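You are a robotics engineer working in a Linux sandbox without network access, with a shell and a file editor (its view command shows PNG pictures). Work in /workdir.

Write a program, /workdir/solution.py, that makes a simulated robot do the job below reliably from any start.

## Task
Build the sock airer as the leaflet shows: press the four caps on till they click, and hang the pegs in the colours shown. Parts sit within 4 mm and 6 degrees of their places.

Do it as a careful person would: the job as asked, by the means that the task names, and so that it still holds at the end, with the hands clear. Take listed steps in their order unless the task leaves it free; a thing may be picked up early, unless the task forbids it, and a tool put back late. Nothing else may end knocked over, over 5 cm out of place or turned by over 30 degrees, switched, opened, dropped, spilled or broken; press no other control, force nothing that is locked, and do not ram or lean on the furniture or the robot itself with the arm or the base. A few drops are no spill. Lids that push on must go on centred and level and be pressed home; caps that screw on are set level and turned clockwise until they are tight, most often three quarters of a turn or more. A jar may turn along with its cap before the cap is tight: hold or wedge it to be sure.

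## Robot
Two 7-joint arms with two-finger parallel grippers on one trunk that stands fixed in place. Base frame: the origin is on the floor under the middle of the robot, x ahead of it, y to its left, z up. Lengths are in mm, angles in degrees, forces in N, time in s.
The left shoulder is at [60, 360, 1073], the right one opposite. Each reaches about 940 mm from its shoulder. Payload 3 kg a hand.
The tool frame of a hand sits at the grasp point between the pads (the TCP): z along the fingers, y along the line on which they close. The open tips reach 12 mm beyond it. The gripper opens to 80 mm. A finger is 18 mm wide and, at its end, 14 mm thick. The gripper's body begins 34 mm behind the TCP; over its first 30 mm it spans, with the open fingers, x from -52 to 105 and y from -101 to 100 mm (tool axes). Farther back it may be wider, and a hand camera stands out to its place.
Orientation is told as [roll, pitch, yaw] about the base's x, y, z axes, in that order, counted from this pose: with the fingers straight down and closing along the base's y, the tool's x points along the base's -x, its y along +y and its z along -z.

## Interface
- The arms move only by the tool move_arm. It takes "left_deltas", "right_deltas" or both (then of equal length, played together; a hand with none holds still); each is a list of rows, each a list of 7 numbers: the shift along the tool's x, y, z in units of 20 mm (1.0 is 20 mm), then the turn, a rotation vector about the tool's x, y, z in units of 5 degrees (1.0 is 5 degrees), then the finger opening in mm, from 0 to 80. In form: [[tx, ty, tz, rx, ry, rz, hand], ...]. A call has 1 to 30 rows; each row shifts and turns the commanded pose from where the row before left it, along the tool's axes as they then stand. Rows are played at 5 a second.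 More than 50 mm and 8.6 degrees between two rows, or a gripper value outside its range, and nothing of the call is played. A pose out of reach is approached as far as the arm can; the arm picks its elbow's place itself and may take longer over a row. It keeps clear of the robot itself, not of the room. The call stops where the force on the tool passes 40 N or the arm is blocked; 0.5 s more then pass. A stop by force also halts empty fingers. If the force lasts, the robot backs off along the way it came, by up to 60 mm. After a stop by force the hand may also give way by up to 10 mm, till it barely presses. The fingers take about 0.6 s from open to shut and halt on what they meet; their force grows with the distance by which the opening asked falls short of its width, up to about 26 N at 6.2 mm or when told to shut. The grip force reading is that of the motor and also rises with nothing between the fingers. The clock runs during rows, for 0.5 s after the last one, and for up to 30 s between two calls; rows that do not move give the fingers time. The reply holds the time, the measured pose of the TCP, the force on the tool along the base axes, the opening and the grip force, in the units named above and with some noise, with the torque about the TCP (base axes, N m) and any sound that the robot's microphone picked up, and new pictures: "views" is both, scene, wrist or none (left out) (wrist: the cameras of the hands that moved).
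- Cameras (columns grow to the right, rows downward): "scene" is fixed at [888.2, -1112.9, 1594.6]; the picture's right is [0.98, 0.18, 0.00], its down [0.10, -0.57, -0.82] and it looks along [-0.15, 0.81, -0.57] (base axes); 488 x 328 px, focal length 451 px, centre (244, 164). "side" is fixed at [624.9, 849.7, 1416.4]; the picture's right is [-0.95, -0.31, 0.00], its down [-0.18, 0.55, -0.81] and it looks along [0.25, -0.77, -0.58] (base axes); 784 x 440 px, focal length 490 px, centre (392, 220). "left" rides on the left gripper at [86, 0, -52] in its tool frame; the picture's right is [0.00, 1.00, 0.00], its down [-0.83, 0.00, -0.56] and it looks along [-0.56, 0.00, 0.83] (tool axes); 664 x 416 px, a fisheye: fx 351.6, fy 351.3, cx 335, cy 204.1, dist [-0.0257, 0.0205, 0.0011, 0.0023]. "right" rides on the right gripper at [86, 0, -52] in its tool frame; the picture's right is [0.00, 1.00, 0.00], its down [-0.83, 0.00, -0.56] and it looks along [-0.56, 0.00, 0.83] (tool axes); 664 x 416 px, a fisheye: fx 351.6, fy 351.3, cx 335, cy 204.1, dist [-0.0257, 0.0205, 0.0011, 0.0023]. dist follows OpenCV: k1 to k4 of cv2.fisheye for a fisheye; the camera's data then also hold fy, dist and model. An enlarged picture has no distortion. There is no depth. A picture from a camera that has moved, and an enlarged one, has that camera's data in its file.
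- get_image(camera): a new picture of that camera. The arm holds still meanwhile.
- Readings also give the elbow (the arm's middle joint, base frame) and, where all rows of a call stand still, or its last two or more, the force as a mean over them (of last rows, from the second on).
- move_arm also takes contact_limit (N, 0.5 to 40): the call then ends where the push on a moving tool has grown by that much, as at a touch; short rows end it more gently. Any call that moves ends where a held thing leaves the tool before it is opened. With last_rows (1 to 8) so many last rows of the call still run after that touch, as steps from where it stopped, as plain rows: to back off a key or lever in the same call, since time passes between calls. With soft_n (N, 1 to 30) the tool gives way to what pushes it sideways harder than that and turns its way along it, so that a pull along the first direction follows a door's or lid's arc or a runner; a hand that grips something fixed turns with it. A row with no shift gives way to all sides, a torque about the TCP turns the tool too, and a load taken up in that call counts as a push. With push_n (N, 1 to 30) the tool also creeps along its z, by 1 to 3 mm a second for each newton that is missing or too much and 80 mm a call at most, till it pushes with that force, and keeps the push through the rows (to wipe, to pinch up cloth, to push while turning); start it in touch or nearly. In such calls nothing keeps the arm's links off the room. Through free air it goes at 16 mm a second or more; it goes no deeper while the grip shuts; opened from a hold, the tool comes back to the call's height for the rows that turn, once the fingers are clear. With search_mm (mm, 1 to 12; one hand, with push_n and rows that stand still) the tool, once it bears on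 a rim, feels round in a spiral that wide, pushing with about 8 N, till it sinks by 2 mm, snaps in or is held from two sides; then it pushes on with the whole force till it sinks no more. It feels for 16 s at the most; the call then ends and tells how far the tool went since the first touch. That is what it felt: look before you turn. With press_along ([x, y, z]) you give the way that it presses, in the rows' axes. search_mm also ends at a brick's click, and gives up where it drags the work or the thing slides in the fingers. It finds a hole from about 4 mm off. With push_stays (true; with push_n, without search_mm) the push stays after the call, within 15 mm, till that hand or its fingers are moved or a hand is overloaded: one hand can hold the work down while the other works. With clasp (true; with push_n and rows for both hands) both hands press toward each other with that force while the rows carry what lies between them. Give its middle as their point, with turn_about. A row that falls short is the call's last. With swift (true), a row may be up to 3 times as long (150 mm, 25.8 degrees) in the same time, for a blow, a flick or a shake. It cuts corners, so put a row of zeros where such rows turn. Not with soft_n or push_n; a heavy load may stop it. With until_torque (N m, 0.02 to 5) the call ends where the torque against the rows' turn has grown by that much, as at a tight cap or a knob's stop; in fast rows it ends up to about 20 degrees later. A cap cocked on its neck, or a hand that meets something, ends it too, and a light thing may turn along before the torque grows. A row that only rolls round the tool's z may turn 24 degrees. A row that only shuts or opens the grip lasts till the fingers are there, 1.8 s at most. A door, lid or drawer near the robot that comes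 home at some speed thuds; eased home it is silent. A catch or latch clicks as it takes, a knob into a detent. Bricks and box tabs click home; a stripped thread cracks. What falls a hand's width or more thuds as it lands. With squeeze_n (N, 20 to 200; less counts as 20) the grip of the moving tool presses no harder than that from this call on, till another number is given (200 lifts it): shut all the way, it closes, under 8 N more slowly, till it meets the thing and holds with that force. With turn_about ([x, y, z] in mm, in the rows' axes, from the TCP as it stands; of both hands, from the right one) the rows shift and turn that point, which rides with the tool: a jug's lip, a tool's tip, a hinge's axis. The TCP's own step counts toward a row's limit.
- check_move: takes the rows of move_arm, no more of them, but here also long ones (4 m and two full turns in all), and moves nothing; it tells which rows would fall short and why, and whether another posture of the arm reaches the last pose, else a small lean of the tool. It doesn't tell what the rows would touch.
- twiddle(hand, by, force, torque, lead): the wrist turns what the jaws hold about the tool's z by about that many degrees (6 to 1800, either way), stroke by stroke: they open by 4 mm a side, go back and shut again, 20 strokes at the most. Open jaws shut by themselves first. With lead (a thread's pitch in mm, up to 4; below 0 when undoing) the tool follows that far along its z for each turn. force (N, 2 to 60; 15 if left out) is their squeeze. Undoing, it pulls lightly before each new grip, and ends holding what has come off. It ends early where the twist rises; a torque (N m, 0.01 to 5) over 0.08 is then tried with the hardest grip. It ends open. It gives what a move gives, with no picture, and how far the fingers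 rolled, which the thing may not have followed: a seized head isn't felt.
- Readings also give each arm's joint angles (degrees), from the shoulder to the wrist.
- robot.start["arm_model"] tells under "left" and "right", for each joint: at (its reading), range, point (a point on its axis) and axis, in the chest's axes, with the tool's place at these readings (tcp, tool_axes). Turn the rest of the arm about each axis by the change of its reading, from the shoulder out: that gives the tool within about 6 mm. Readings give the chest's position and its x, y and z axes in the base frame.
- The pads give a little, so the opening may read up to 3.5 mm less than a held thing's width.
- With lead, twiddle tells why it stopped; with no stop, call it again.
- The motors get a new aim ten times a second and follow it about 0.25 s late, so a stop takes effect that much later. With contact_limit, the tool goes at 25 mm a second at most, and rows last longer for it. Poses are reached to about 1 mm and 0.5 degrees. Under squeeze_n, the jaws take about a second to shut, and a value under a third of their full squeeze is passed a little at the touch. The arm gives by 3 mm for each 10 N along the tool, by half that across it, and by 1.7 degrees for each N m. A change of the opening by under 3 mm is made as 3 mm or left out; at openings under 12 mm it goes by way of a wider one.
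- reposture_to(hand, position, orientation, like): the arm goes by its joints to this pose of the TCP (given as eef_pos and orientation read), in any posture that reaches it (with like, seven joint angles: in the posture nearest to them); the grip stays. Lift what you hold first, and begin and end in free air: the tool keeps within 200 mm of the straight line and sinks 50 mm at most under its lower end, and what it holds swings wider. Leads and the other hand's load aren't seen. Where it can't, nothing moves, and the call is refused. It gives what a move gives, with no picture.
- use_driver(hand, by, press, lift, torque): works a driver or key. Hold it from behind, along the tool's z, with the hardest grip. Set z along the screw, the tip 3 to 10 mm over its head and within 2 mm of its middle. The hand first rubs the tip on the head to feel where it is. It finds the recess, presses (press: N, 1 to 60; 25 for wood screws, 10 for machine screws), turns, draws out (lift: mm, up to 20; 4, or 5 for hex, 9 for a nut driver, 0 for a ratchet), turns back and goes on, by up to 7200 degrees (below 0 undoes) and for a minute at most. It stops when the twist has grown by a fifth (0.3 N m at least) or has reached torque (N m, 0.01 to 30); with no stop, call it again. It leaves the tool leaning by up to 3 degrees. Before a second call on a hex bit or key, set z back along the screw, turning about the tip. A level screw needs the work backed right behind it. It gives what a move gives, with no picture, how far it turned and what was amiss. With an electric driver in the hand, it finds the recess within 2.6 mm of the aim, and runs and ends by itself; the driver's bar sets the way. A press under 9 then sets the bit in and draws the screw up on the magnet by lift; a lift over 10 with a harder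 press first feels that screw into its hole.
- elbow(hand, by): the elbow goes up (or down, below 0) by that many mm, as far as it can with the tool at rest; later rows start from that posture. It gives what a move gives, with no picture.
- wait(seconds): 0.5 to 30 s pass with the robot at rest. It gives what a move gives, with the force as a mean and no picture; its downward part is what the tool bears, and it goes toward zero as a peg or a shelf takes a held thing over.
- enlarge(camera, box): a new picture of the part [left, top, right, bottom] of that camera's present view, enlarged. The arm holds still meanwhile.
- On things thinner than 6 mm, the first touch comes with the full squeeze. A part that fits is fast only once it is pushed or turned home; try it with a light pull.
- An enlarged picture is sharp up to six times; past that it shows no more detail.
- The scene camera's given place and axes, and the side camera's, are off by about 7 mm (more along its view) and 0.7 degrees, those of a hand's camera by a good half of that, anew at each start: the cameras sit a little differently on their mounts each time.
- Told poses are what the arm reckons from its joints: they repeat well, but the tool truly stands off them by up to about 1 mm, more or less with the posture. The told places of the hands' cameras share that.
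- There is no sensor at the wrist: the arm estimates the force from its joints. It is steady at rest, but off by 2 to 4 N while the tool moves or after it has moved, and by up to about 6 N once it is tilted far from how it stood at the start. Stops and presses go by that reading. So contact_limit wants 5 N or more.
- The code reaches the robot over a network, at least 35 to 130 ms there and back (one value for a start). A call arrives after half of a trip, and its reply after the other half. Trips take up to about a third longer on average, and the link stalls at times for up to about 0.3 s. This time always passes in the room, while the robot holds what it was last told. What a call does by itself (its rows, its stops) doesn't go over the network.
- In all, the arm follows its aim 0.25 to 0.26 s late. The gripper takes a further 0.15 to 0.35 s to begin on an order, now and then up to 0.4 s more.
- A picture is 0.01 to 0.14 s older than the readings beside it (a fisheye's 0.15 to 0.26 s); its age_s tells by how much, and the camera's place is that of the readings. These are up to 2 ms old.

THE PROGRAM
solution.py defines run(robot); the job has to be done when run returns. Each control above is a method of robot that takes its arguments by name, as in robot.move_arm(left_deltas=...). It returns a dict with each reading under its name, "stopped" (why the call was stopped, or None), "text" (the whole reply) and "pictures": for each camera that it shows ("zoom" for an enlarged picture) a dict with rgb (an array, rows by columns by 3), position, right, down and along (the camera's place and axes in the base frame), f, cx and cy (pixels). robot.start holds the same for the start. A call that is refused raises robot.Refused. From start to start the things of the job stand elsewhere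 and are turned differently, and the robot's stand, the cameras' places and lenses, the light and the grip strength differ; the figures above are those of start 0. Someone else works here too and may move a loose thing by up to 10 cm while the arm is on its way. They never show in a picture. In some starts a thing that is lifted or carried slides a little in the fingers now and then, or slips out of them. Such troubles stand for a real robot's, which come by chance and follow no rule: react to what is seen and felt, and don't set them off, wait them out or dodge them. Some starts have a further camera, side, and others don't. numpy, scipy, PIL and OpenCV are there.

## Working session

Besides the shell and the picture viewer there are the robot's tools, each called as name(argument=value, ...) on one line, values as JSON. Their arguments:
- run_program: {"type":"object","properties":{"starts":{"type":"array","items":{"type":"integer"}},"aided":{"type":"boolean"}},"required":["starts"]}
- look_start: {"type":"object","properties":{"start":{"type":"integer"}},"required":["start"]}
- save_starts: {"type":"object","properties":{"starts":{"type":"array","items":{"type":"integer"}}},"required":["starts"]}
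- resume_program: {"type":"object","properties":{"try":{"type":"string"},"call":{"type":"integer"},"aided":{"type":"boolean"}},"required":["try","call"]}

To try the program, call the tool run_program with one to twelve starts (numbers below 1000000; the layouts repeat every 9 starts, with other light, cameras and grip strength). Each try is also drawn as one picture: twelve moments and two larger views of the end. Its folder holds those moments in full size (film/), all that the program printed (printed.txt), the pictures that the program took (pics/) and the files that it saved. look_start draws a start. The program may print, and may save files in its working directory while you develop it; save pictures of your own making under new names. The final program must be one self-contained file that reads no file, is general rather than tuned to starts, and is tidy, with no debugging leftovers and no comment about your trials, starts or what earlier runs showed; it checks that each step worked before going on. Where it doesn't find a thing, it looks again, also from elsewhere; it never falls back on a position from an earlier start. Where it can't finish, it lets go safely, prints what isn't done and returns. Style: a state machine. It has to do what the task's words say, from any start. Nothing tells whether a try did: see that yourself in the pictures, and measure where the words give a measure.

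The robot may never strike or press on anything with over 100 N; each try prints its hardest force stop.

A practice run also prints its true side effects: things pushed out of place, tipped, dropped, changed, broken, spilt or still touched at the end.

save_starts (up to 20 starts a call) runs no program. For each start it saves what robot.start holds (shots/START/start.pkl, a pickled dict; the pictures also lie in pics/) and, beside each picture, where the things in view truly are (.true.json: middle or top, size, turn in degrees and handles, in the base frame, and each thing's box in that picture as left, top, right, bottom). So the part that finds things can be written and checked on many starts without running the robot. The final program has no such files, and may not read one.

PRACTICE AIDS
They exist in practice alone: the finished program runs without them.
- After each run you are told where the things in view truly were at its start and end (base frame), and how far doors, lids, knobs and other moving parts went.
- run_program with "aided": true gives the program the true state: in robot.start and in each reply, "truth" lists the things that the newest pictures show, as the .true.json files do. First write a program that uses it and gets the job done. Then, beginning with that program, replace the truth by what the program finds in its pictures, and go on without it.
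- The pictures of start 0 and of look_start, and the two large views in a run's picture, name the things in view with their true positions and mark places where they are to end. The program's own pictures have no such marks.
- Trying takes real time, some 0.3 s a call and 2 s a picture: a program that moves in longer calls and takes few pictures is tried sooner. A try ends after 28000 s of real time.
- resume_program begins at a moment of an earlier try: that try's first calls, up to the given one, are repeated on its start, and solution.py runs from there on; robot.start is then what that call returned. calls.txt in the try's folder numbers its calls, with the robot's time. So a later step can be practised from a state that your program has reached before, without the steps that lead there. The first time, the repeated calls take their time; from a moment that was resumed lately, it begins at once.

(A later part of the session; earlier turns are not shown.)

run_program(starts=[0], aided=true)

```text
start 0: the program ran to its end; ended at 1 s after 9 calls; force stops 0; side effects: none; picture: runs/002_start0/film.png
truly, at the start (base frame, mm): teal airer base middle [836.0, 13.0, 758.0], turned -97.0 degrees; white airer leg middle [852.0, 216.0, 748.0], turned -84.0 degrees; white airer leg middle [830.0, 269.0, 748.0], turned -87.0 degrees; white airer leg middle [830.0, 310.0, 748.0], turned -90.0 degrees; white airer leg middle [849.0, 353.0, 748.0], turned -84.0 degrees; grey end rail middle [624.0, 291.0, 746.0], turned 3.0 degrees; wooden peg bar middle [619.0, -12.0, 746.0], turned -88.0 degrees; grey end rail middle [682.0, 244.0, 746.0], turned -7.0 degrees; wooden peg bar middle [681.0, -43.0, 746.0], turned -86.0 degrees; red dolly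 peg middle [826.0, -249.0, 786.0], turned -76.0 degrees; red dolly peg middle [790.0, -304.0, 786.0], turned -76.0 degrees; yellow dolly peg middle [769.0, -216.0, 786.0], turned -76.0 degrees; yellow dolly peg middle [848.0, -336.0, 786.0], turned -76.0 degrees; purple dolly peg middle [801.0, -347.0, 786.0], turned -76.0 degrees; purple dolly peg middle [815.0, -205.0, 786.0], turned -76.0 degrees; blue dolly peg middle [837.0, -292.0, 786.0], turned -76.0 degrees
truly, at the end (base frame, mm): teal airer base middle [836.0, 13.0, 758.0], turned -97.0 degrees; white airer leg middle [852.0, 216.0, 748.0], turned -84.0 degrees; white airer leg middle [830.0, 269.0, 748.0], turned -87.0 degrees; white airer leg middle [830.0, 310.0, 748.0], turned -90.0 degrees; white airer leg middle [849.0, 353.0, 748.0], turned -84.0 degrees; grey end rail middle [624.0, 291.0, 746.0], turned 3.0 degrees; wooden peg bar middle [619.0, -12.0, 746.0], turned -88.0 degrees; grey end rail middle [682.0, 244.0, 746.0], turned -7.0 degrees; wooden peg bar middle [681.0, -43.0, 746.0], turned -86.0 degrees; red dolly peg middle [826.0, -249.0, 786.0], turned -76.0 degrees; red dolly peg middle [790.0, -304.0, 786.0], turned -76.0 degrees; yellow dolly peg middle [769.0, -216.0, 786.0], turned -76.0 degrees; yellow dolly peg middle [848.0, -336.0, 786.0], turned -76.0 degrees; purple dolly peg middle [801.0, -347.0, 786.0], turned -76.0 degrees; purple dolly peg middle [815.0, -205.0, 786.0], turned -76.0 degrees; blue dolly peg middle [837.0, -292.0, 786.0], turned -76.0 degrees
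0.0, 756.0]}, {'name': 'white airer leg', 'centre': [830.0, 310.0, 748.0], 'size': [16.0, 16.0, 212.0], 'yaw': -90.0, 'tilt': 90, 'foot_top_z': [740.0, 756.0]}, {'name': 'white airer leg', 'centre': [849.0, 353.0, 748.0], 'size': [16.0, 16.0, 212.0], 'yaw': -84.0, 'tilt': 90, 'foot_top_z': [740.0, 756.0]}, {'name': 'grey end rail', 'centre': [624.0, 291.0, 746.0], 'size': [22.0, 172.0, 12.0], 'yaw': 3.0, 'tilt': 0, 'foot_top_z': [740.0, 752.0]}, {'name': 'wooden peg bar', 'centre': [619.0, -12.0, 746.0], 'size': [282.0, 26.0, 12.0], 'yaw': -88.0, 'tilt': 0, 'foot_top_z': [740.0, 752.0]}, {'name': 'grey end rail', 'centre': [682.0, 244.0, 746.0], 'size': [22.0, 172.0, 12.0], 'yaw': -7.0, 'tilt': 0, 'foot_top_z': [740.0, 752.0]}, {'name': 'wooden peg bar', 'centre': [681.0, -43.0, 746.0], 'size': [282.0, 26.0, 12.0], 'yaw': -86.0, 'tilt': 0, 'foot_top_z': [740.0, 752.0]}, {'name': 'red dolly peg', 'centre': [826.0, -249.0, 786.0], 'size': [20.0, 20.0, 83.0], 'yaw': -76.0, 'tilt': 0, 'foot_top_z': [745.0, 828.0]}, {'name': 'red dolly peg', 'centre': [790.0, -304.0, 786.0], 'size': [20.0, 20.0, 83.0], 'yaw': -76.0, 'tilt': 0, 'foot_top_z': [745.0, 828.0]}, {'name': 'yellow dolly peg', 'centre': [769.0, -216.0, 786.0], 'size': [20.0, 20.0, 83.0], 'yaw': -76.0, 'tilt': 0, 'foot_top_z': [745.0, 828.0]}, {'name': 'yellow dolly peg', 'centre': [848.0, -336.0, 786.0], 'size': [20.0, 20.0, 83.0], 'yaw': -76.0, 'tilt': 0, 'foot_top_z': [745.0, 828.0]}, {'name': 'purple dolly peg', 'centre': [801.0, -347.0, 786.0], 'size': [20.0, 20.0, 83.0], 'yaw': -76.0, 'tilt': 0, 'foot_top_z': [745.0, 828.0]}, {'name': 'purple dolly peg', 'centre': [815.0, -205.0, 786.0], 'size': [20.0, 20.0, 83.0], 'yaw': -76.0, 'tilt': 0, 'foot_top_z': [745.0, 828.0]}, {'name': 'blue dolly peg', 'centre': [837.0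, -292.0, 786.0], 'size': [20.0, 20.0, 83.0], 'yaw': -76.0, 'tilt': 0, 'foot_top_z': [745.0, 828.0]}]
1.47 times; it has an f, cx and cy of its own
{'position': array([ 624.9,  849.7, 1416.4]), 'right': array([-0.9495, -0.3138,  0.    ]), 'down': array([-0.1833,  0.5546, -0.8117]), 'along': array([ 0.2547, -0.7707, -0.5841]), 'f': 718.4, 'cx': 574.9, 'cy': 146.7, 'age_s': 0.093} (440, 784, 3)
2.82 times; it has an f, cx and cy of its own
{'position': array([ 384.3, -272.8, 1079. ]), 'right': array([-1.1e-03,  1.0e+00,  6.0e-04]), 'down': array([8.268e-01, 6.000e-04, 5.625e-01]), 'along': array([ 0.5625,  0.0011, -0.8268]), 'f': 992.1, 'cx': 384.6, 'cy': 11.8, 'age_s': 0.196} (664, 664, 3)
```

```bash
cd /workdir; ls -R runs/002_start0; head -c 1500 runs/002_start0/printed.txt; cat runs/002_start0/calls.txt; python3 - <<'E'
import cv2,glob,numpy as np
fs=sorted(glob.glob('/workdir/runs/002_start0/pics/*zoom*.png'))
print(fs)
ims=[cv2.resize(cv2.imread(f),(784,440)) for f in fs[:8]]
cv2.imwrite('/workdir/view/a.png',np.vstack([np.hstack(ims[i*2:i*2+2]) for i in range(4)]))
E
```

```text
runs/002_start0:
calls.txt
film
film.png
pics
printed.txt
solution.py

runs/002_start0/film:
00_0s.png
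01_0s.png
02_0s.png
03_0s.png
04_0s.png
05_0s.png
06_1s.png
07_1s.png
08_1s.png
09_1s.png
10_1s.png
11_1s.png

runs/002_start0/pics:
000_left.json
000_left.png
000_right.json
000_right.png
000_scene.json
000_scene.png
000_side.json
000_side.png
001_zoom.json
001_zoom.png
002_zoom.json
002_zoom.png
003_zoom.json
003_zoom.png
004_zoom.json
004_zoom.png
005_zoom.json
005_zoom.png
006_zoom.json
006_zoom.png
007_zoom.json
007_zoom.png
008_zoom.json
008_zoom.png
009_zoom.json
009_zoom.png
dict_keys(['stopped', 'text', 'time', 'left_eef_pos', 'left_orientation', 'left_ft_force', 'left_torque', 'left_grip_width', 'left_gripper_force', 'left_joint angles', 'left_elbow', 'right_eef_pos', 'right_orientation', 'right_ft_force', 'right_torque', 'right_grip_width', 'right_gripper_force', 'right_joint angles', 'right_elbow', 'chest position', 'chest axes', 'truth', 'pictures', 'arm_model'])
['Refused', 'start']
[{'name': 'teal airer base', 'centre': [836.0, 13.0, 758.0], 'size': [300.0, 190.0, 36.0], 'yaw': -97.0, 'tilt': 0, 'foot_top_z': [740.0, 776.0]}, {'name': 'white airer leg', 'centre': [852.0, 216.0, 748.0], 'size': [16.0, 16.0, 212.0], 'yaw': -84.0, 'tilt': 90, 'foot_top_z': [740.0, 756.0]}, {'name': 'white airer leg', 'centre': [830.0, 269.0, 748.0], 'size': [16.0, 16.0, 212.0], 'yaw': -87.0, 'tilt': 90, 'foot_top_z': [740.0, 756.0]}, {'name': 'white airer leg', 'centre': [830.0, 310.0, 748.0], 'size': [16.0, 16.0, 212.0], 'yaw': -90.0, 'tilt': 90, 'foot_top_z': [740.0, 756.0]}, {'name': 'white airer leg', 'centre': [849.0, 353.0, 748.0], 'size': [16.0, 16.0, 212.0], 'yaw': -84.0, 'tilt': 90, 'foot_top_z': [740.0, 756.0]}, {'name': 'grey end rail', 'centre': [624.0, 291.0, 746.0], 'size': [22.0, 172.0, 12.0], 'yaw': 3.0, 'tilt': 0, 'foot_top_z': [740.0, 752.0]}, {'name': 'wooden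 peg bar', 'centre': [619.0, -12.0, 746.0], 'size': [282.0, 26.0, 12.0], 'yaw': -88.0, 'tilt': 0, 'foot_top_z': [740.0, 752.0]}, {'name': 'grey end rail', 'centre': [682.0, 244.0, 746.01 0.1 s enlarge
2 0.2 s enlarge
3 0.3 s enlarge
4 0.4 s enlarge
5 0.5 s enlarge
6 0.6 s enlarge
7 0.7 s enlarge
8 0.8 s enlarge
9 0.9 s enlarge
['/workdir/runs/002_start0/pics/001_zoom.png', '/workdir/runs/002_start0/pics/002_zoom.png', '/workdir/runs/002_start0/pics/003_zoom.png', '/workdir/runs/002_start0/pics/004_zoom.png', '/workdir/runs/002_start0/pics/005_zoom.png', '/workdir/runs/002_start0/pics/006_zoom.png', '/workdir/runs/002_start0/pics/007_zoom.png', '/workdir/runs/002_start0/pics/008_zoom.png', '/workdir/runs/002_start0/pics/009_zoom.png']
```

View /workdir/view/a.png

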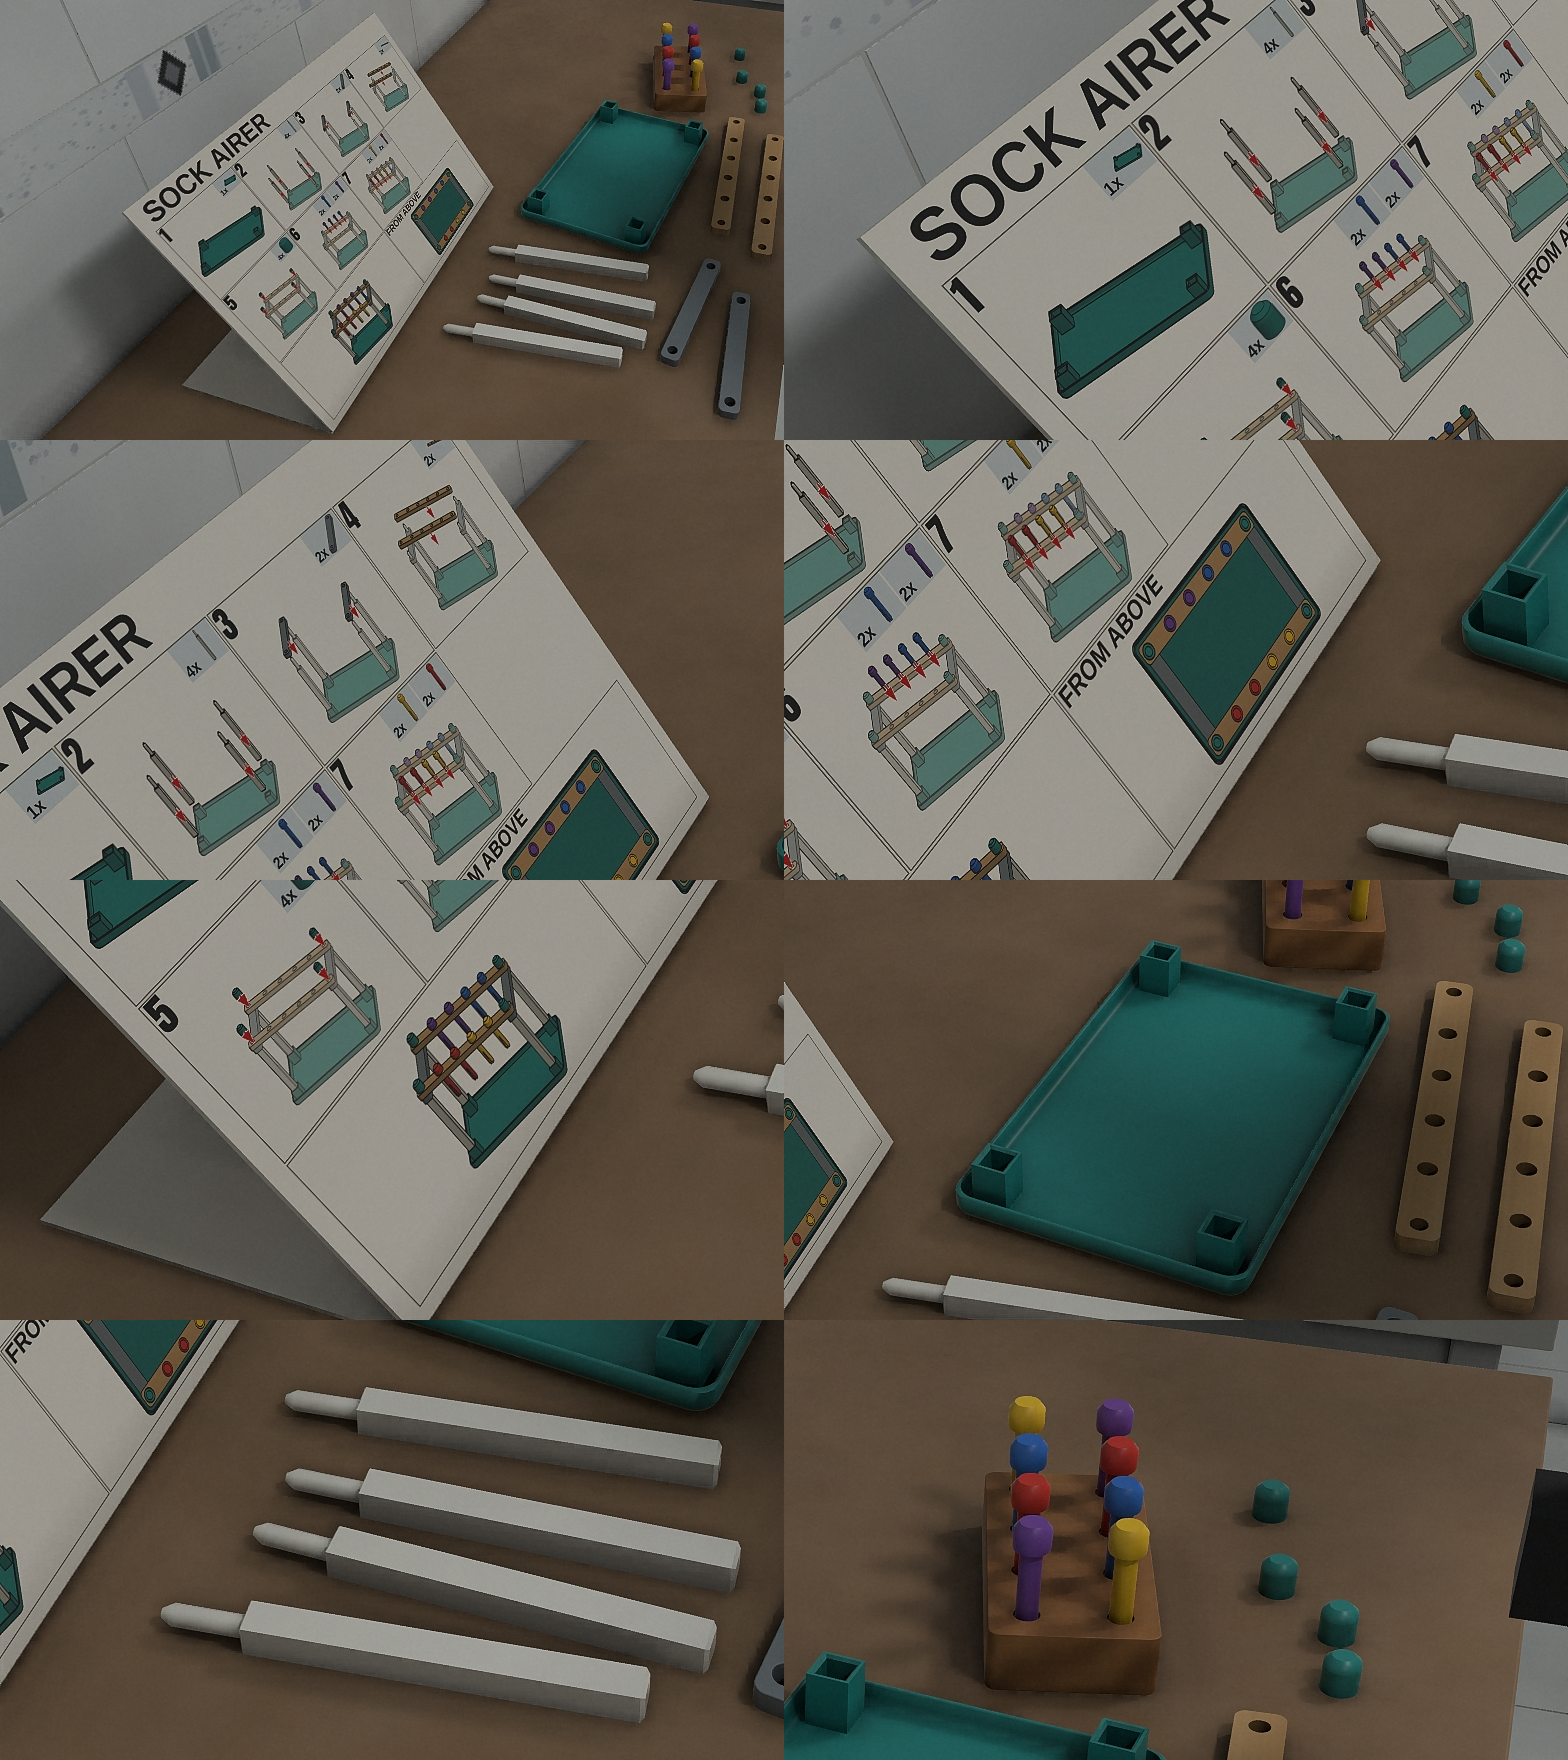

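```bash
cd /workdir; python3 - <<'E'
import json,glob,numpy as np,pickle
for s in range(9):
    T={}
    for f in glob.glob(f'/workdir/shots/{s}/pics/*.true.json'):
        for t in json.load(open(f))['things']:
            T[(t['name'],tuple(t['centre']))]=t
    o=f'{s}: '
    for n in ['base','leg','rail','bar']:
        o+=n+' '+' '.join('(%d,%d,%d)'%(t['centre'][0],t['centre'][1],t['yaw']) for k,t in sorted(T.items()) if t['name'].endswith(n))+' '
    P=[t for t in T.values() if 'dolly' in t['name']]
    o+='pegs %s yaw %d'%(np.mean([t['centre'][:2] for t in P],0).round(),P[0]['yaw'])
    print(o)
for s in range(18):
    d=pickle.load(open(f'shots/{s}/start.pkl','rb'))
    print(s,list(d['pictures']),d['left_eef_pos'],d['left_orientation'],d['right_eef_pos'],d['right_orientation'],d['chest position'])
E
cat > solution.py <<'E'
import numpy as np, cv2
def run(robot):
    for cam in ('side','scene'):
        p=robot.start['pictures'].get(cam)
        if p is None: continue
        pts=np.array([[1020,130,740],[1020,480,740],[1200,130,1000],[1200,480,1000]],float)-p['position']
        u=p['cx']+p['f']*(pts@p['right'])/(pts@p['along']); v=p['cy']+p['f']*(pts@p['down'])/(pts@p['along'])
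        h,w=p['rgb'].shape[:2]
        robot.enlarge(camera=cam,box=[int(max(0,u.min())),int(max(0,v.min())),int(min(w,u.max())),int(min(h,v.max()))])
E
```

```text
0: base (836,13,-97) leg (830,269,-87) (830,310,-90) (849,353,-84) (852,216,-84) rail (624,291,3) (682,244,-7) bar (619,-12,-88) (681,-43,-86) pegs [ 812. -278.] yaw -76
1: base (848,16,-102) leg (818,305,-86) (825,387,-95) (830,260,-90) (843,221,-87) rail (625,284,-2) (678,301,0) bar (640,-95,-93) (687,0,-90) pegs [ 849. -311.] yaw -104
2: base (852,-5,-76) leg (840,361,-95) (845,289,-93) (872,241,-85) (897,195,-89) rail (611,296,6) (672,313,-7) bar (636,-65,-88) (688,15,-92) pegs [ 810. -336.] yaw -88
3: base (829,-2,-85) leg (816,371,-94) (825,223,-93) (829,313,-88) (830,260,-90) rail (626,325,1) (667,307,1) bar (635,42,-89) (688,-51,-89) pegs [ 841. -351.] yaw -61
4: base (848,2,-74) leg (849,263,-90) (849,296,-90) (851,219,-96) (857,367,-76) rail (617,312,12) (687,285,9) bar (627,16,-98) (687,0,-90) pegs [ 805. -277.] yaw -88
5: base (846,7,-78) leg (816,223,-92) (832,311,-90) (851,262,-89) (862,380,-83) rail (624,307,2) (672,281,2) bar (624,-94,-89) (675,-75,-91) pegs [ 843. -321.] yaw -116
6: base (855,-8,-98) leg (817,316,-86) (823,387,-101) (832,205,-86) (865,274,-92) rail (608,270,2) (675,301,-2) bar (638,21,-93) (693,-7,-88) pegs [ 822. -329.] yaw -109
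7: base (855,-3,-81) leg (824,386,-83) (846,312,-87) (847,194,-87) (856,263,-97) rail (604,259,4) (667,292,-5) bar (617,-67,-88) (703,44,-89) pegs [ 797. -349.] yaw -91
8: base (857,19,-77) leg (814,272,-89) (821,322,-93) (822,394,-85) (830,210,-90) rail (624,257,-2) (667,275,-2) bar (633,-105,-89) (681,-27,-88) pegs [ 816. -264.] yaw -83
0 ['scene', 'right', 'left', 'side'] [545.8, 148.0, 980.0] [0.0, 0.0, 0.0] [470.1, -273.2, 1026.1] [0.0, 0.0, 0.1] [0.0, 0.2, 1073.0]
1 ['scene', 'right', 'left', 'side'] [566.3, 124.4, 993.6] [0.0, 0.0, 0.1] [450.3, -284.4, 1036.8] [0.0, 0.0, 0.0] [-0.1, -0.1, 1073.1]
2 ['scene', 'right', 'left', 'side'] [574.4, 187.4, 1003.1] [0.0, 0.0, -0.1] [554.7, -329.6, 992.7] [0.0, 0.0, 0.0] [-0.1, -0.1, 1073.0]
3 ['scene', 'right', 'left', 'side'] [636.6, 166.0, 1074.8] [0.0, -0.1, 0.1] [481.7, -353.3, 1054.6] [0.0, 0.0, 0.0] [0.1, 0.0, 1072.9]
4 ['scene', 'right', 'left', 'side'] [651.4, 243.7, 1017.7] [0.0, 0.0, 0.0] [538.4, -323.9, 1068.8] [0.0, 0.1, 0.0] [-0.1, 0.1, 1073.0]
5 ['scene', 'right', 'left', 'side'] [618.9, 157.1, 988.2] [0.0, 0.0, 0.0] [494.6, -279.8, 1068.6] [0.0, 0.0, -0.1] [0.1, -0.1, 1073.1]
6 ['scene', 'right', 'left', 'side'] [652.2, 174.4, 990.5] [0.0, 0.0, -0.1] [527.1, -241.7, 1075.1] [0.0, 0.1, -0.1] [0.2, 0.2, 1073.1]
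7 ['scene', 'right', 'left', 'side'] [656.0, 240.6, 987.6] [0.0, 0.0, -0.1] [329.7, -681.3, 988.4] [0.0, 0.0, 0.0] [0.1, -0.0, 1073.1]
8 ['scene', 'right', 'left', 'side'] [582.9, 153.0, 1055.3] [0.0, 0.0, 0.0] [544.0, -294.0, 997.7] [0.0, 0.0, 0.0] [0.2, -0.2, 1073.1]
9 ['scene', 'right', 'left', 'side'] [615.7, 236.3, 1009.2] [0.0, 0.0, 0.0] [590.5, -375.3, 1013.8] [0.0, 0.0, 0.0] [0.1, -0.2, 1073.0]
10 ['scene', 'right', 'left', 'side'] [636.9, 135.7, 1035.2] [0.0, 0.0, 0.0] [331.5, -679.9, 1027.4] [0.0, 0.0, -0.2] [0.2, 0.1, 1072.9]
11 ['scene', 'right', 'left', 'side'] [495.8, 159.2, 1083.1] [0.0, 0.0, -0.1] [326.5, -684.7, 1056.3] [0.0, 0.0, 0.1] [0.1, 0.1, 1072.9]
12 ['scene', 'right', 'left', 'side'] [547.4, 193.1, 1006.6] [0.0, 0.0, -0.1] [480.2, -326.4, 1081.1] [0.0, 0.0, -0.1] [-0.2, -0.1, 1072.9]
13 ['scene', 'right', 'left', 'side'] [593.7, 215.6, 996.6] [0.0, -0.1, -0.1] [447.6, -289.9, 1030.9] [0.0, -0.1, -0.1] [-0.0, -0.2, 1073.0]
14 ['scene', 'right', 'left', 'side'] [607.1, 233.8, 1010.2] [0.0, -0.1, -0.1] [327.9, -682.9, 1005.3] [0.0, 0.0, 0.0] [0.1, -0.0, 1072.8]
15 ['scene', 'right', 'left', 'side'] [597.3, 233.9, 1054.3] [0.0, 0.0, 0.0] [482.7, -256.5, 1073.7] [0.0, 0.0, 0.0] [0.0, -0.1, 1072.8]
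16 ['scene', 'right', 'left', 'side'] [646.0, 142.4, 1028.6] [-0.1, 0.0, 0.0] [329.8, -681.6, 1049.5] [-0.1, 0.0, 0.0] [-0.0, -0.1, 1073.0]
17 ['scene', 'right', 'left', 'side'] [623.3, 182.6, 1083.3] [0.0, 0.0, 0.0] [454.7, -301.1, 1082.0] [0.1, -0.1, 0.1] [0.1, -0.0, 1073.2]
```

View /workdir/view/m_side.png

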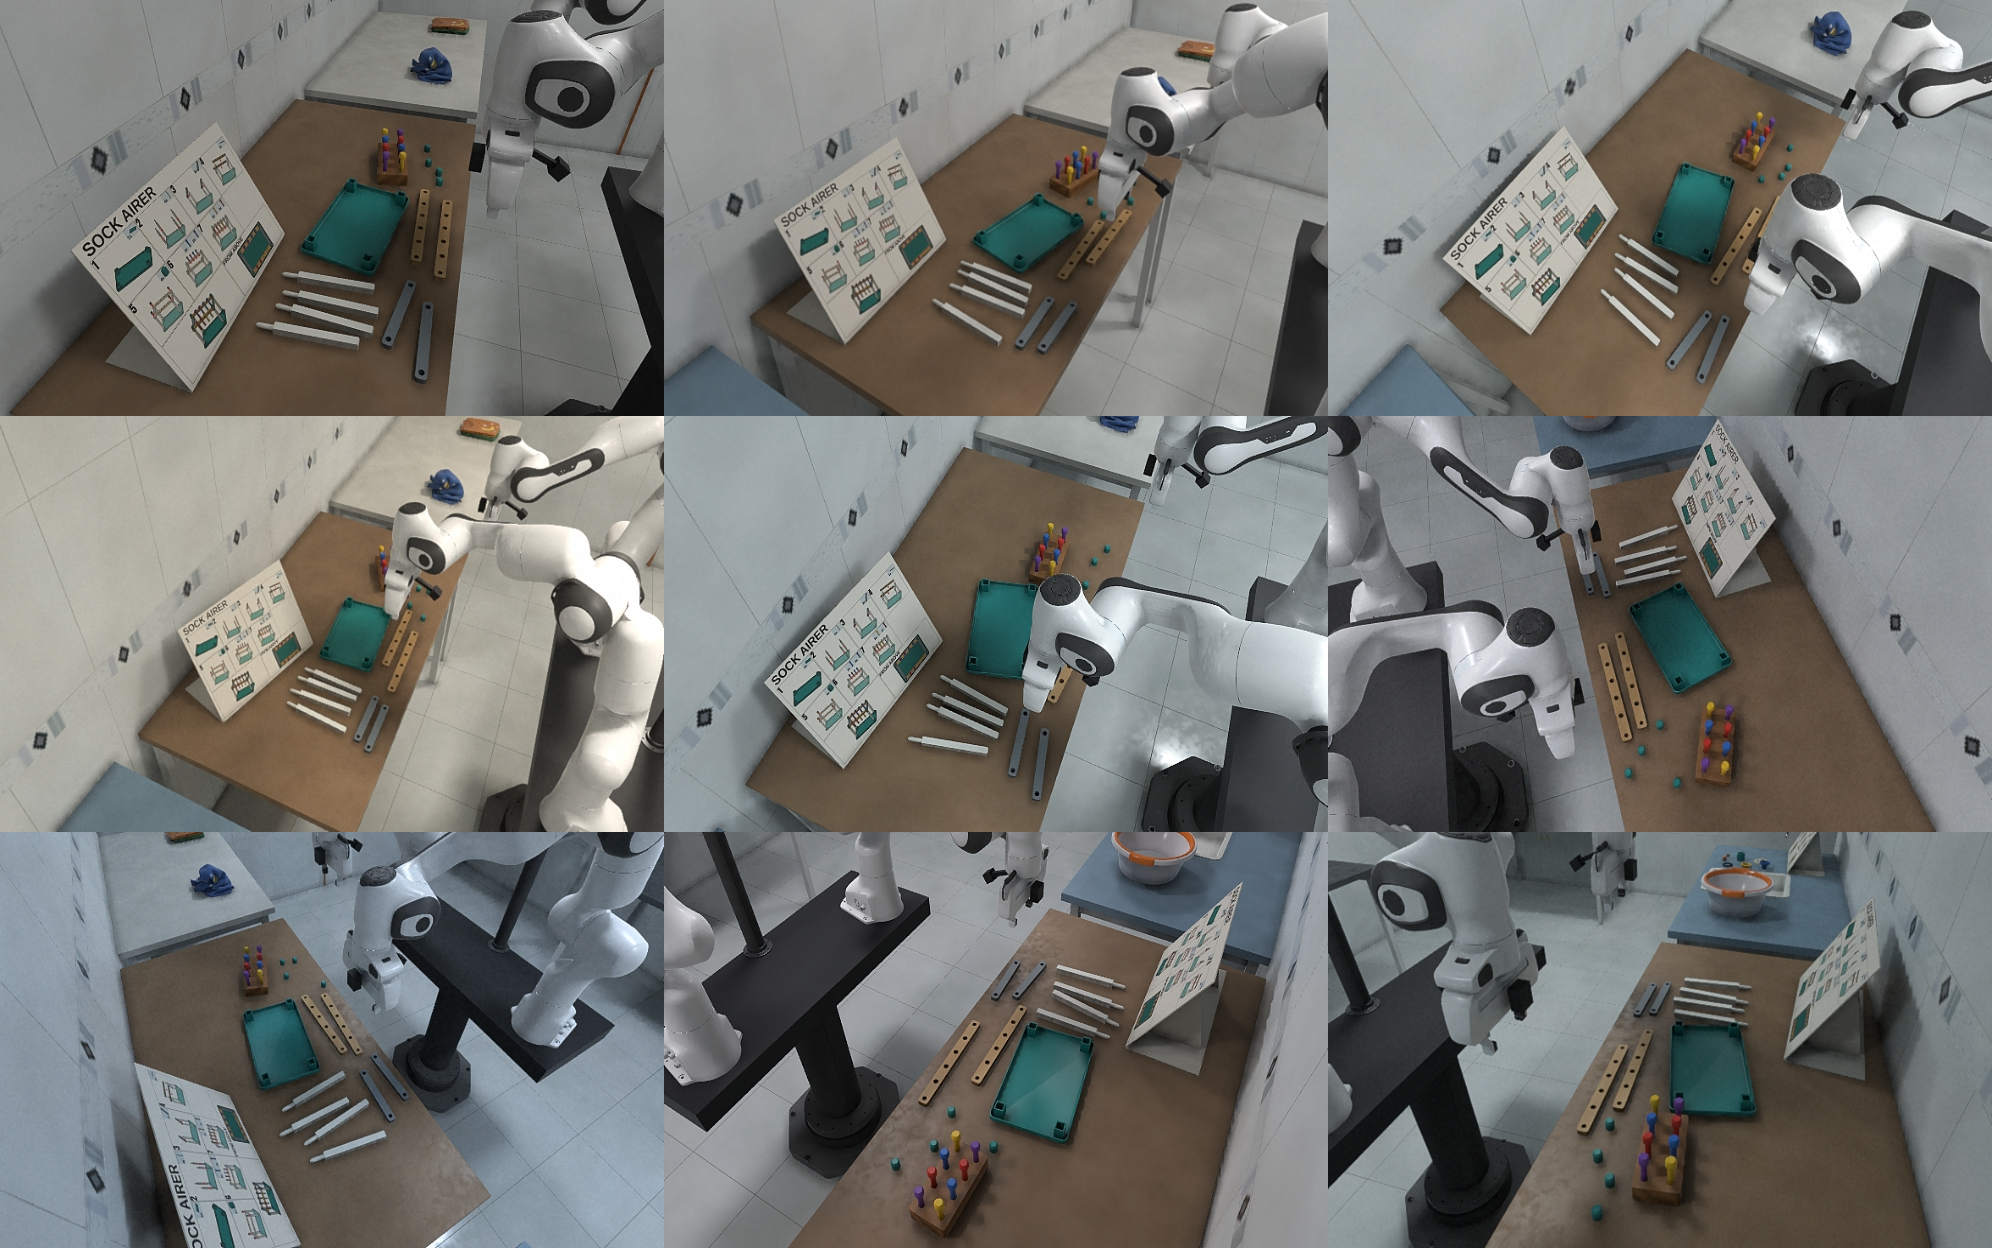

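```bash
cd /workdir; cat > dev/xlib.py <<'E'
import numpy as np, cv2, pickle, time
from scipy.spatial.transform import Rotation as Rot
np.set_printoptions(precision=2,suppress=True,linewidth=200)
R0=np.diag([-1.,1.,-1.])
def rot(ax,deg): return Rot.from_rotvec(np.radians(deg)*np.array({'x':(1,0,0),'y':(0,1,0),'z':(0,0,1)}[ax],float)).as_matrix()
def ori(yaw=0,tilt=0,roll=0):
    """azimuth, lean of the fingers towards the azimuth, roll about tool z"""
    return rot('z',yaw)@rot('y',-tilt)@R0@rot('z',roll)
def rpy(R): return Rot.from_matrix(R@R0.T).as_euler('xyz',degrees=True)
class X:
    def __init__(s,robot):
        s.r=robot; s.last=dict(robot.start); s.grip={h:s.last[h+'_grip_width'] for h in('left','right')}; s.n=0; s.log=[]
    def take(s,r):
        s.last.update(r); return r
    def pose(s,h):
        return np.array(s.last[h+'_eef_pos'],float),Rot.from_euler('xyz',s.last[h+'_orientation'],degrees=True).as_matrix()@R0
    def rows(s,h,p,R,g,step=40,turn=7.5):
        p0,Ra=s.pose(h); p=np.array(p,float)
        rv=Rot.from_matrix(Ra.T@R).as_rotvec()
        n=int(max(1,np.ceil(np.linalg.norm(p-p0)/step),np.ceil(np.degrees(np.linalg.norm(rv))/turn)))
        out=[]
        for i in range(n):
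            Ri=Ra@Rot.from_rotvec(rv*i/n).as_matrix()
            out.append([*(Ri.T@(p-p0)/n/20),*(np.degrees(rv)/n/5),g])
        return [[float(v) for v in r] for r in out]
    def go(s,h,p=None,R=None,g=None,step=40,turn=7.5,still=0,quiet=False,**kw):
        p0,Ra=s.pose(h)
        p=p0 if p is None else np.array(p,float); R=Ra if R is None else R
        if g is not None: s.grip[h]=float(g)
        rows=s.rows(h,p,R,s.grip[h],step,turn)+[[0.]*6+[s.grip[h]]]*still
        while rows:
            r=s.take(s.r.move_arm(**{h+'_deltas':rows[:30]},**kw)); rows=rows[30:]
            if r['stopped']: break
        p1,R1=s.pose(h)
        if not quiet: print('%s t=%.1f'%(h,r['time']),p1,'err',p1-p,'%.2f deg'%np.degrees(Rot.from_matrix(R1.T@R).magnitude()),'F',r[h+'_ft_force'],'w',r[h+'_grip_width'],'q',np.round(r[h+'_joint angles']).astype(int),'STOP '+str(r['stopped']) if r['stopped'] else '')
        return r
    def pic(s,cam,name=None):
        r=s.take(s.r.get_image(camera=cam)); p=r['pictures'][cam]; s.keep(name,p,r,cam); return p
    def zoom(s,cam,box,name=None):
        r=s.take(s.r.enlarge(camera=cam,box=[int(v) for v in box])); p=r['pictures']['zoom']; s.keep(name,p,r,cam); return p
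    def keep(s,name,p,r,cam):
        if name: pickle.dump(dict(pic=p,cam=cam,state={k:v for k,v in s.last.items() if k not in('pictures','arm_model')}),open(name+'.pkl','wb'))
    def truth(s,name): return [t for t in s.last['truth'] if name in t['name']]
def project(p,P):
    d=np.atleast_2d(np.array(P,float))-p['position']
    x,y,z=d@p['right'],d@p['down'],d@p['along']
    if p.get('model')=='fisheye':
        r=np.hypot(x,y)+1e-9; th=np.arctan2(r,z); k=p['dist']
        td=th*(1+k[0]*th**2+k[1]*th**4+k[2]*th**6+k[3]*th**8)
        return np.c_[p['cx']+p['f']*td*x/r,p['cy']+p['fy']*td*y/r]
    return np.c_[p['cx']+p['f']*x/z,p['cy']+p['f']*y/z]
def boxof(p,P,m=0):
    uv=project(p,P); h,w=p['rgb'].shape[:2]
    return [max(0,uv[:,0].min()-m),max(0,uv[:,1].min()-m),min(w,uv[:,0].max()+m),min(h,uv[:,1].max()+m)]
E
cat > dev/e1.py <<'E'
def run(robot):
    x=X(robot)
    T=robot.start['truth']
    t0=time.time()
    x.go('left',[800,300,1080],ori(0,30))
    p=x.pic('left','leaf0')
    x.zoom('left',[170,60,500,390],'leaf1')
    print(time.time()-t0)
    print(robot.check_move(left_deltas=x.rows('left',[950,300,800],ori(0,0),80))['text'])
    # close looks
    x.go('left',[720,290,900],ori(0,0))
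    p=x.pic('left','legs0')
    x.zoom('left',boxof(p,[[700,190,748],[700,380,748],[970,190,748],[970,380,748]]),'legs1')
    x.go('left',[660,270,860],ori(0,0))
    p=x.pic('left','rails0')
    x.go('left',[700,60,900],ori(0,0))
    p=x.pic('left','base0')
    for cam in ('scene','side'):
        q=x.pic(cam); c,_=x.pose('left')
        x.zoom(cam,boxof(q,[c+[-130,0,-30],c+[130,0,-30],c+[-130,0,330],c+[130,0,330]]),'hand_'+cam)
    x.go('left',[600,300,1000],ori(0,0))
    x.go('right',[660,-330,880],ori(0,0))
    p=x.pic('right','caps0')
    print(x.last['text'])
E
cat dev/xlib.py dev/e1.py > solution.py
```

```text
(no output)
```

run_program(starts=[0], aided=true)

```text
start 0: the program ran to its end; ended at 12 s after 18 calls; force stops 0; side effects: none; picture: runs/003_start0/film.png
truly, at the start (base frame, mm): teal airer base middle [836.0, 13.0, 758.0], turned -97.0 degrees; white airer leg middle [852.0, 216.0, 748.0], turned -84.0 degrees; white airer leg middle [830.0, 269.0, 748.0], turned -87.0 degrees; white airer leg middle [830.0, 310.0, 748.0], turned -90.0 degrees; white airer leg middle [849.0, 353.0, 748.0], turned -84.0 degrees; grey end rail middle [624.0, 291.0, 746.0], turned 3.0 degrees; wooden peg bar middle [619.0, -12.0, 746.0], turned -88.0 degrees; grey end rail middle [682.0, 244.0, 746.0], turned -7.0 degrees; wooden peg bar middle [681.0, -43.0, 746.0], turned -86.0 degrees; red dolly peg middle [826.0, -249.0, 786.0], turned -76.0 degrees; red dolly peg middle [790.0, -304.0, 786.0], turned -76.0 degrees; yellow dolly peg middle [769.0, -216.0, 786.0], turned -76.0 degrees; yellow dolly peg middle [848.0, -336.0, 786.0], turned -76.0 degrees; purple dolly peg middle [801.0, -347.0, 786.0], turned -76.0 degrees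; purple dolly peg middle [815.0, -205.0, 786.0], turned -76.0 degrees; blue dolly peg middle [837.0, -292.0, 786.0], turned -76.0 degrees
truly, at the end (base frame, mm): teal airer base middle [836.0, 13.0, 758.0], turned -97.0 degrees; white airer leg middle [852.0, 216.0, 748.0], turned -84.0 degrees; white airer leg middle [830.0, 269.0, 748.0], turned -87.0 degrees; white airer leg middle [830.0, 310.0, 748.0], turned -90.0 degrees; white airer leg middle [849.0, 353.0, 748.0], turned -84.0 degrees; grey end rail middle [624.0, 291.0, 746.0], turned 3.0 degrees; wooden peg bar middle [619.0, -12.0, 746.0], turned -88.0 degrees; grey end rail middle [682.0, 244.0, 746.0], turned -7.0 degrees; wooden peg bar middle [681.0, -43.0, 746.0], turned -86.0 degrees; red dolly peg middle [826.0, -249.0, 786.0], turned -76.0 degrees; red dolly peg middle [790.0, -304.0, 786.0], turned -76.0 degrees; yellow dolly peg middle [769.0, -216.0, 786.0], turned -76.0 degrees; yellow dolly peg middle [848.0, -336.0, 786.0], turned -76.0 degrees; purple dolly peg middle [801.0, -347.0, 786.0], turned -76.0 degrees; purple dolly peg middle [815.0, -205.0, 786.0], turned -76.0 degrees; blue dolly peg middle [837.0, -292.0, 786.0], turned -76.0 degrees
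left t=2.2 [ 800.3  299.8 1080.4] err [ 0.3 -0.2  0.4] 0.40 deg F [3.0, 1.2, 0.1] w 80.0 q [ 6 21 -1 99 -4 30  7] 
6.862662315368652
left hand would fall short: row 6, 7, 8 (row 6: the arm is stretched; short by 26.0 mm and 2.0 degrees; no clear posture reaches the last pose from here)
left t=4.1 [720.2 289.3 899.9] err [ 0.2 -0.7 -0.1] 0.59 deg F [2.6, 1.5, -0.6] w 80.0 q [  6  31   1 101   0  48   6] 
left t=5.3 [659.2 270.  859.5] err [-0.8  0.  -0.5] 0.33 deg F [4.1, -0.6, 0.1] w 80.0 q [  8  27   1 115  -1  38   9] 
left t=7.2 [700.9  61.1 900.6] err [0.9 1.1 0.6] 0.10 deg F [2.2, 1.9, -1.7] w 80.0 q [22 39  4 88 -3 54 27] 
left t=9.7 [600.1 300.  999.4] err [ 0.1  0.  -0.6] 0.54 deg F [1.9, -0.2, -0.5] w 80.0 q [  7   4  -1 125   1  52   6] 
right t=11.7 [ 659.2 -330.6  879.5] err [-0.8 -0.6 -0.5] 0.22 deg F [-0.8, 0.2, -0.5] w 80.0 q [  1  24   2 116  -1  40   4] 
taken
```

```bash
cd /workdir; ls runs/003_start0 runs/003_start0/pics; cat > dev/show.py <<'E'
import sys,pickle,cv2,numpy as np
def load(f):
    if f.endswith('.pkl'): return pickle.load(open(f,'rb'))['pic']['rgb'][...,::-1].copy()
    return cv2.imread(f)
def sheet(fs,cols=2,w=664,out='/workdir/view/a.png',gain=1.0):
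    ims=[load(f) if isinstance(f,str) else f for f in fs]
    ims=[cv2.resize(i,(w,int(i.shape[0]*w/i.shape[1])),interpolation=cv2.INTER_AREA if i.shape[1]>w else cv2.INTER_CUBIC) for i in ims]
    rows=[]
    for k in range(0,len(ims),cols):
        r=ims[k:k+cols]; h=max(i.shape[0] for i in r)
        r=[np.vstack([i,np.zeros((h-i.shape[0],w,3),np.uint8)]) for i in r]
        r+=[np.zeros((h,w,3),np.uint8)]*(cols-len(r))
        rows.append(np.hstack(r))
    cv2.imwrite(out,np.clip(np.vstack(rows)*gain,0,255).astype(np.uint8))
if __name__=='__main__':
    sheet(sys.argv[3:],int(sys.argv[1]),int(sys.argv[2]))
E
cd runs/003_start0; python3 ../../dev/show.py 3 600 leaf0.pkl legs0.pkl rails0.pkl base0.pkl caps0.pkl hand_scene.pkl leaf1.pkl legs1.pkl hand_side.pkl
```

```text
runs/003_start0:
base0.pkl
calls.txt
caps0.pkl
film
film.png
hand_scene.pkl
hand_side.pkl
leaf0.pkl
leaf1.pkl
legs0.pkl
legs1.pkl
pics
printed.txt
rails0.pkl
solution.py

runs/003_start0/pics:
000_left.json
000_left.png
000_right.json
000_right.png
000_scene.json
000_scene.png
000_side.json
000_side.png
002_left.json
002_left.png
003_zoom.json
003_zoom.png
006_left.json
006_left.png
007_zoom.json
007_zoom.png
010_left.json
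010_left.png
012_left.json
012_left.png
013_scene.json
013_scene.png
014_zoom.json
014_zoom.png
015_side.json
015_side.png
016_zoom.json
016_zoom.png
019_right.json
019_right.png
```

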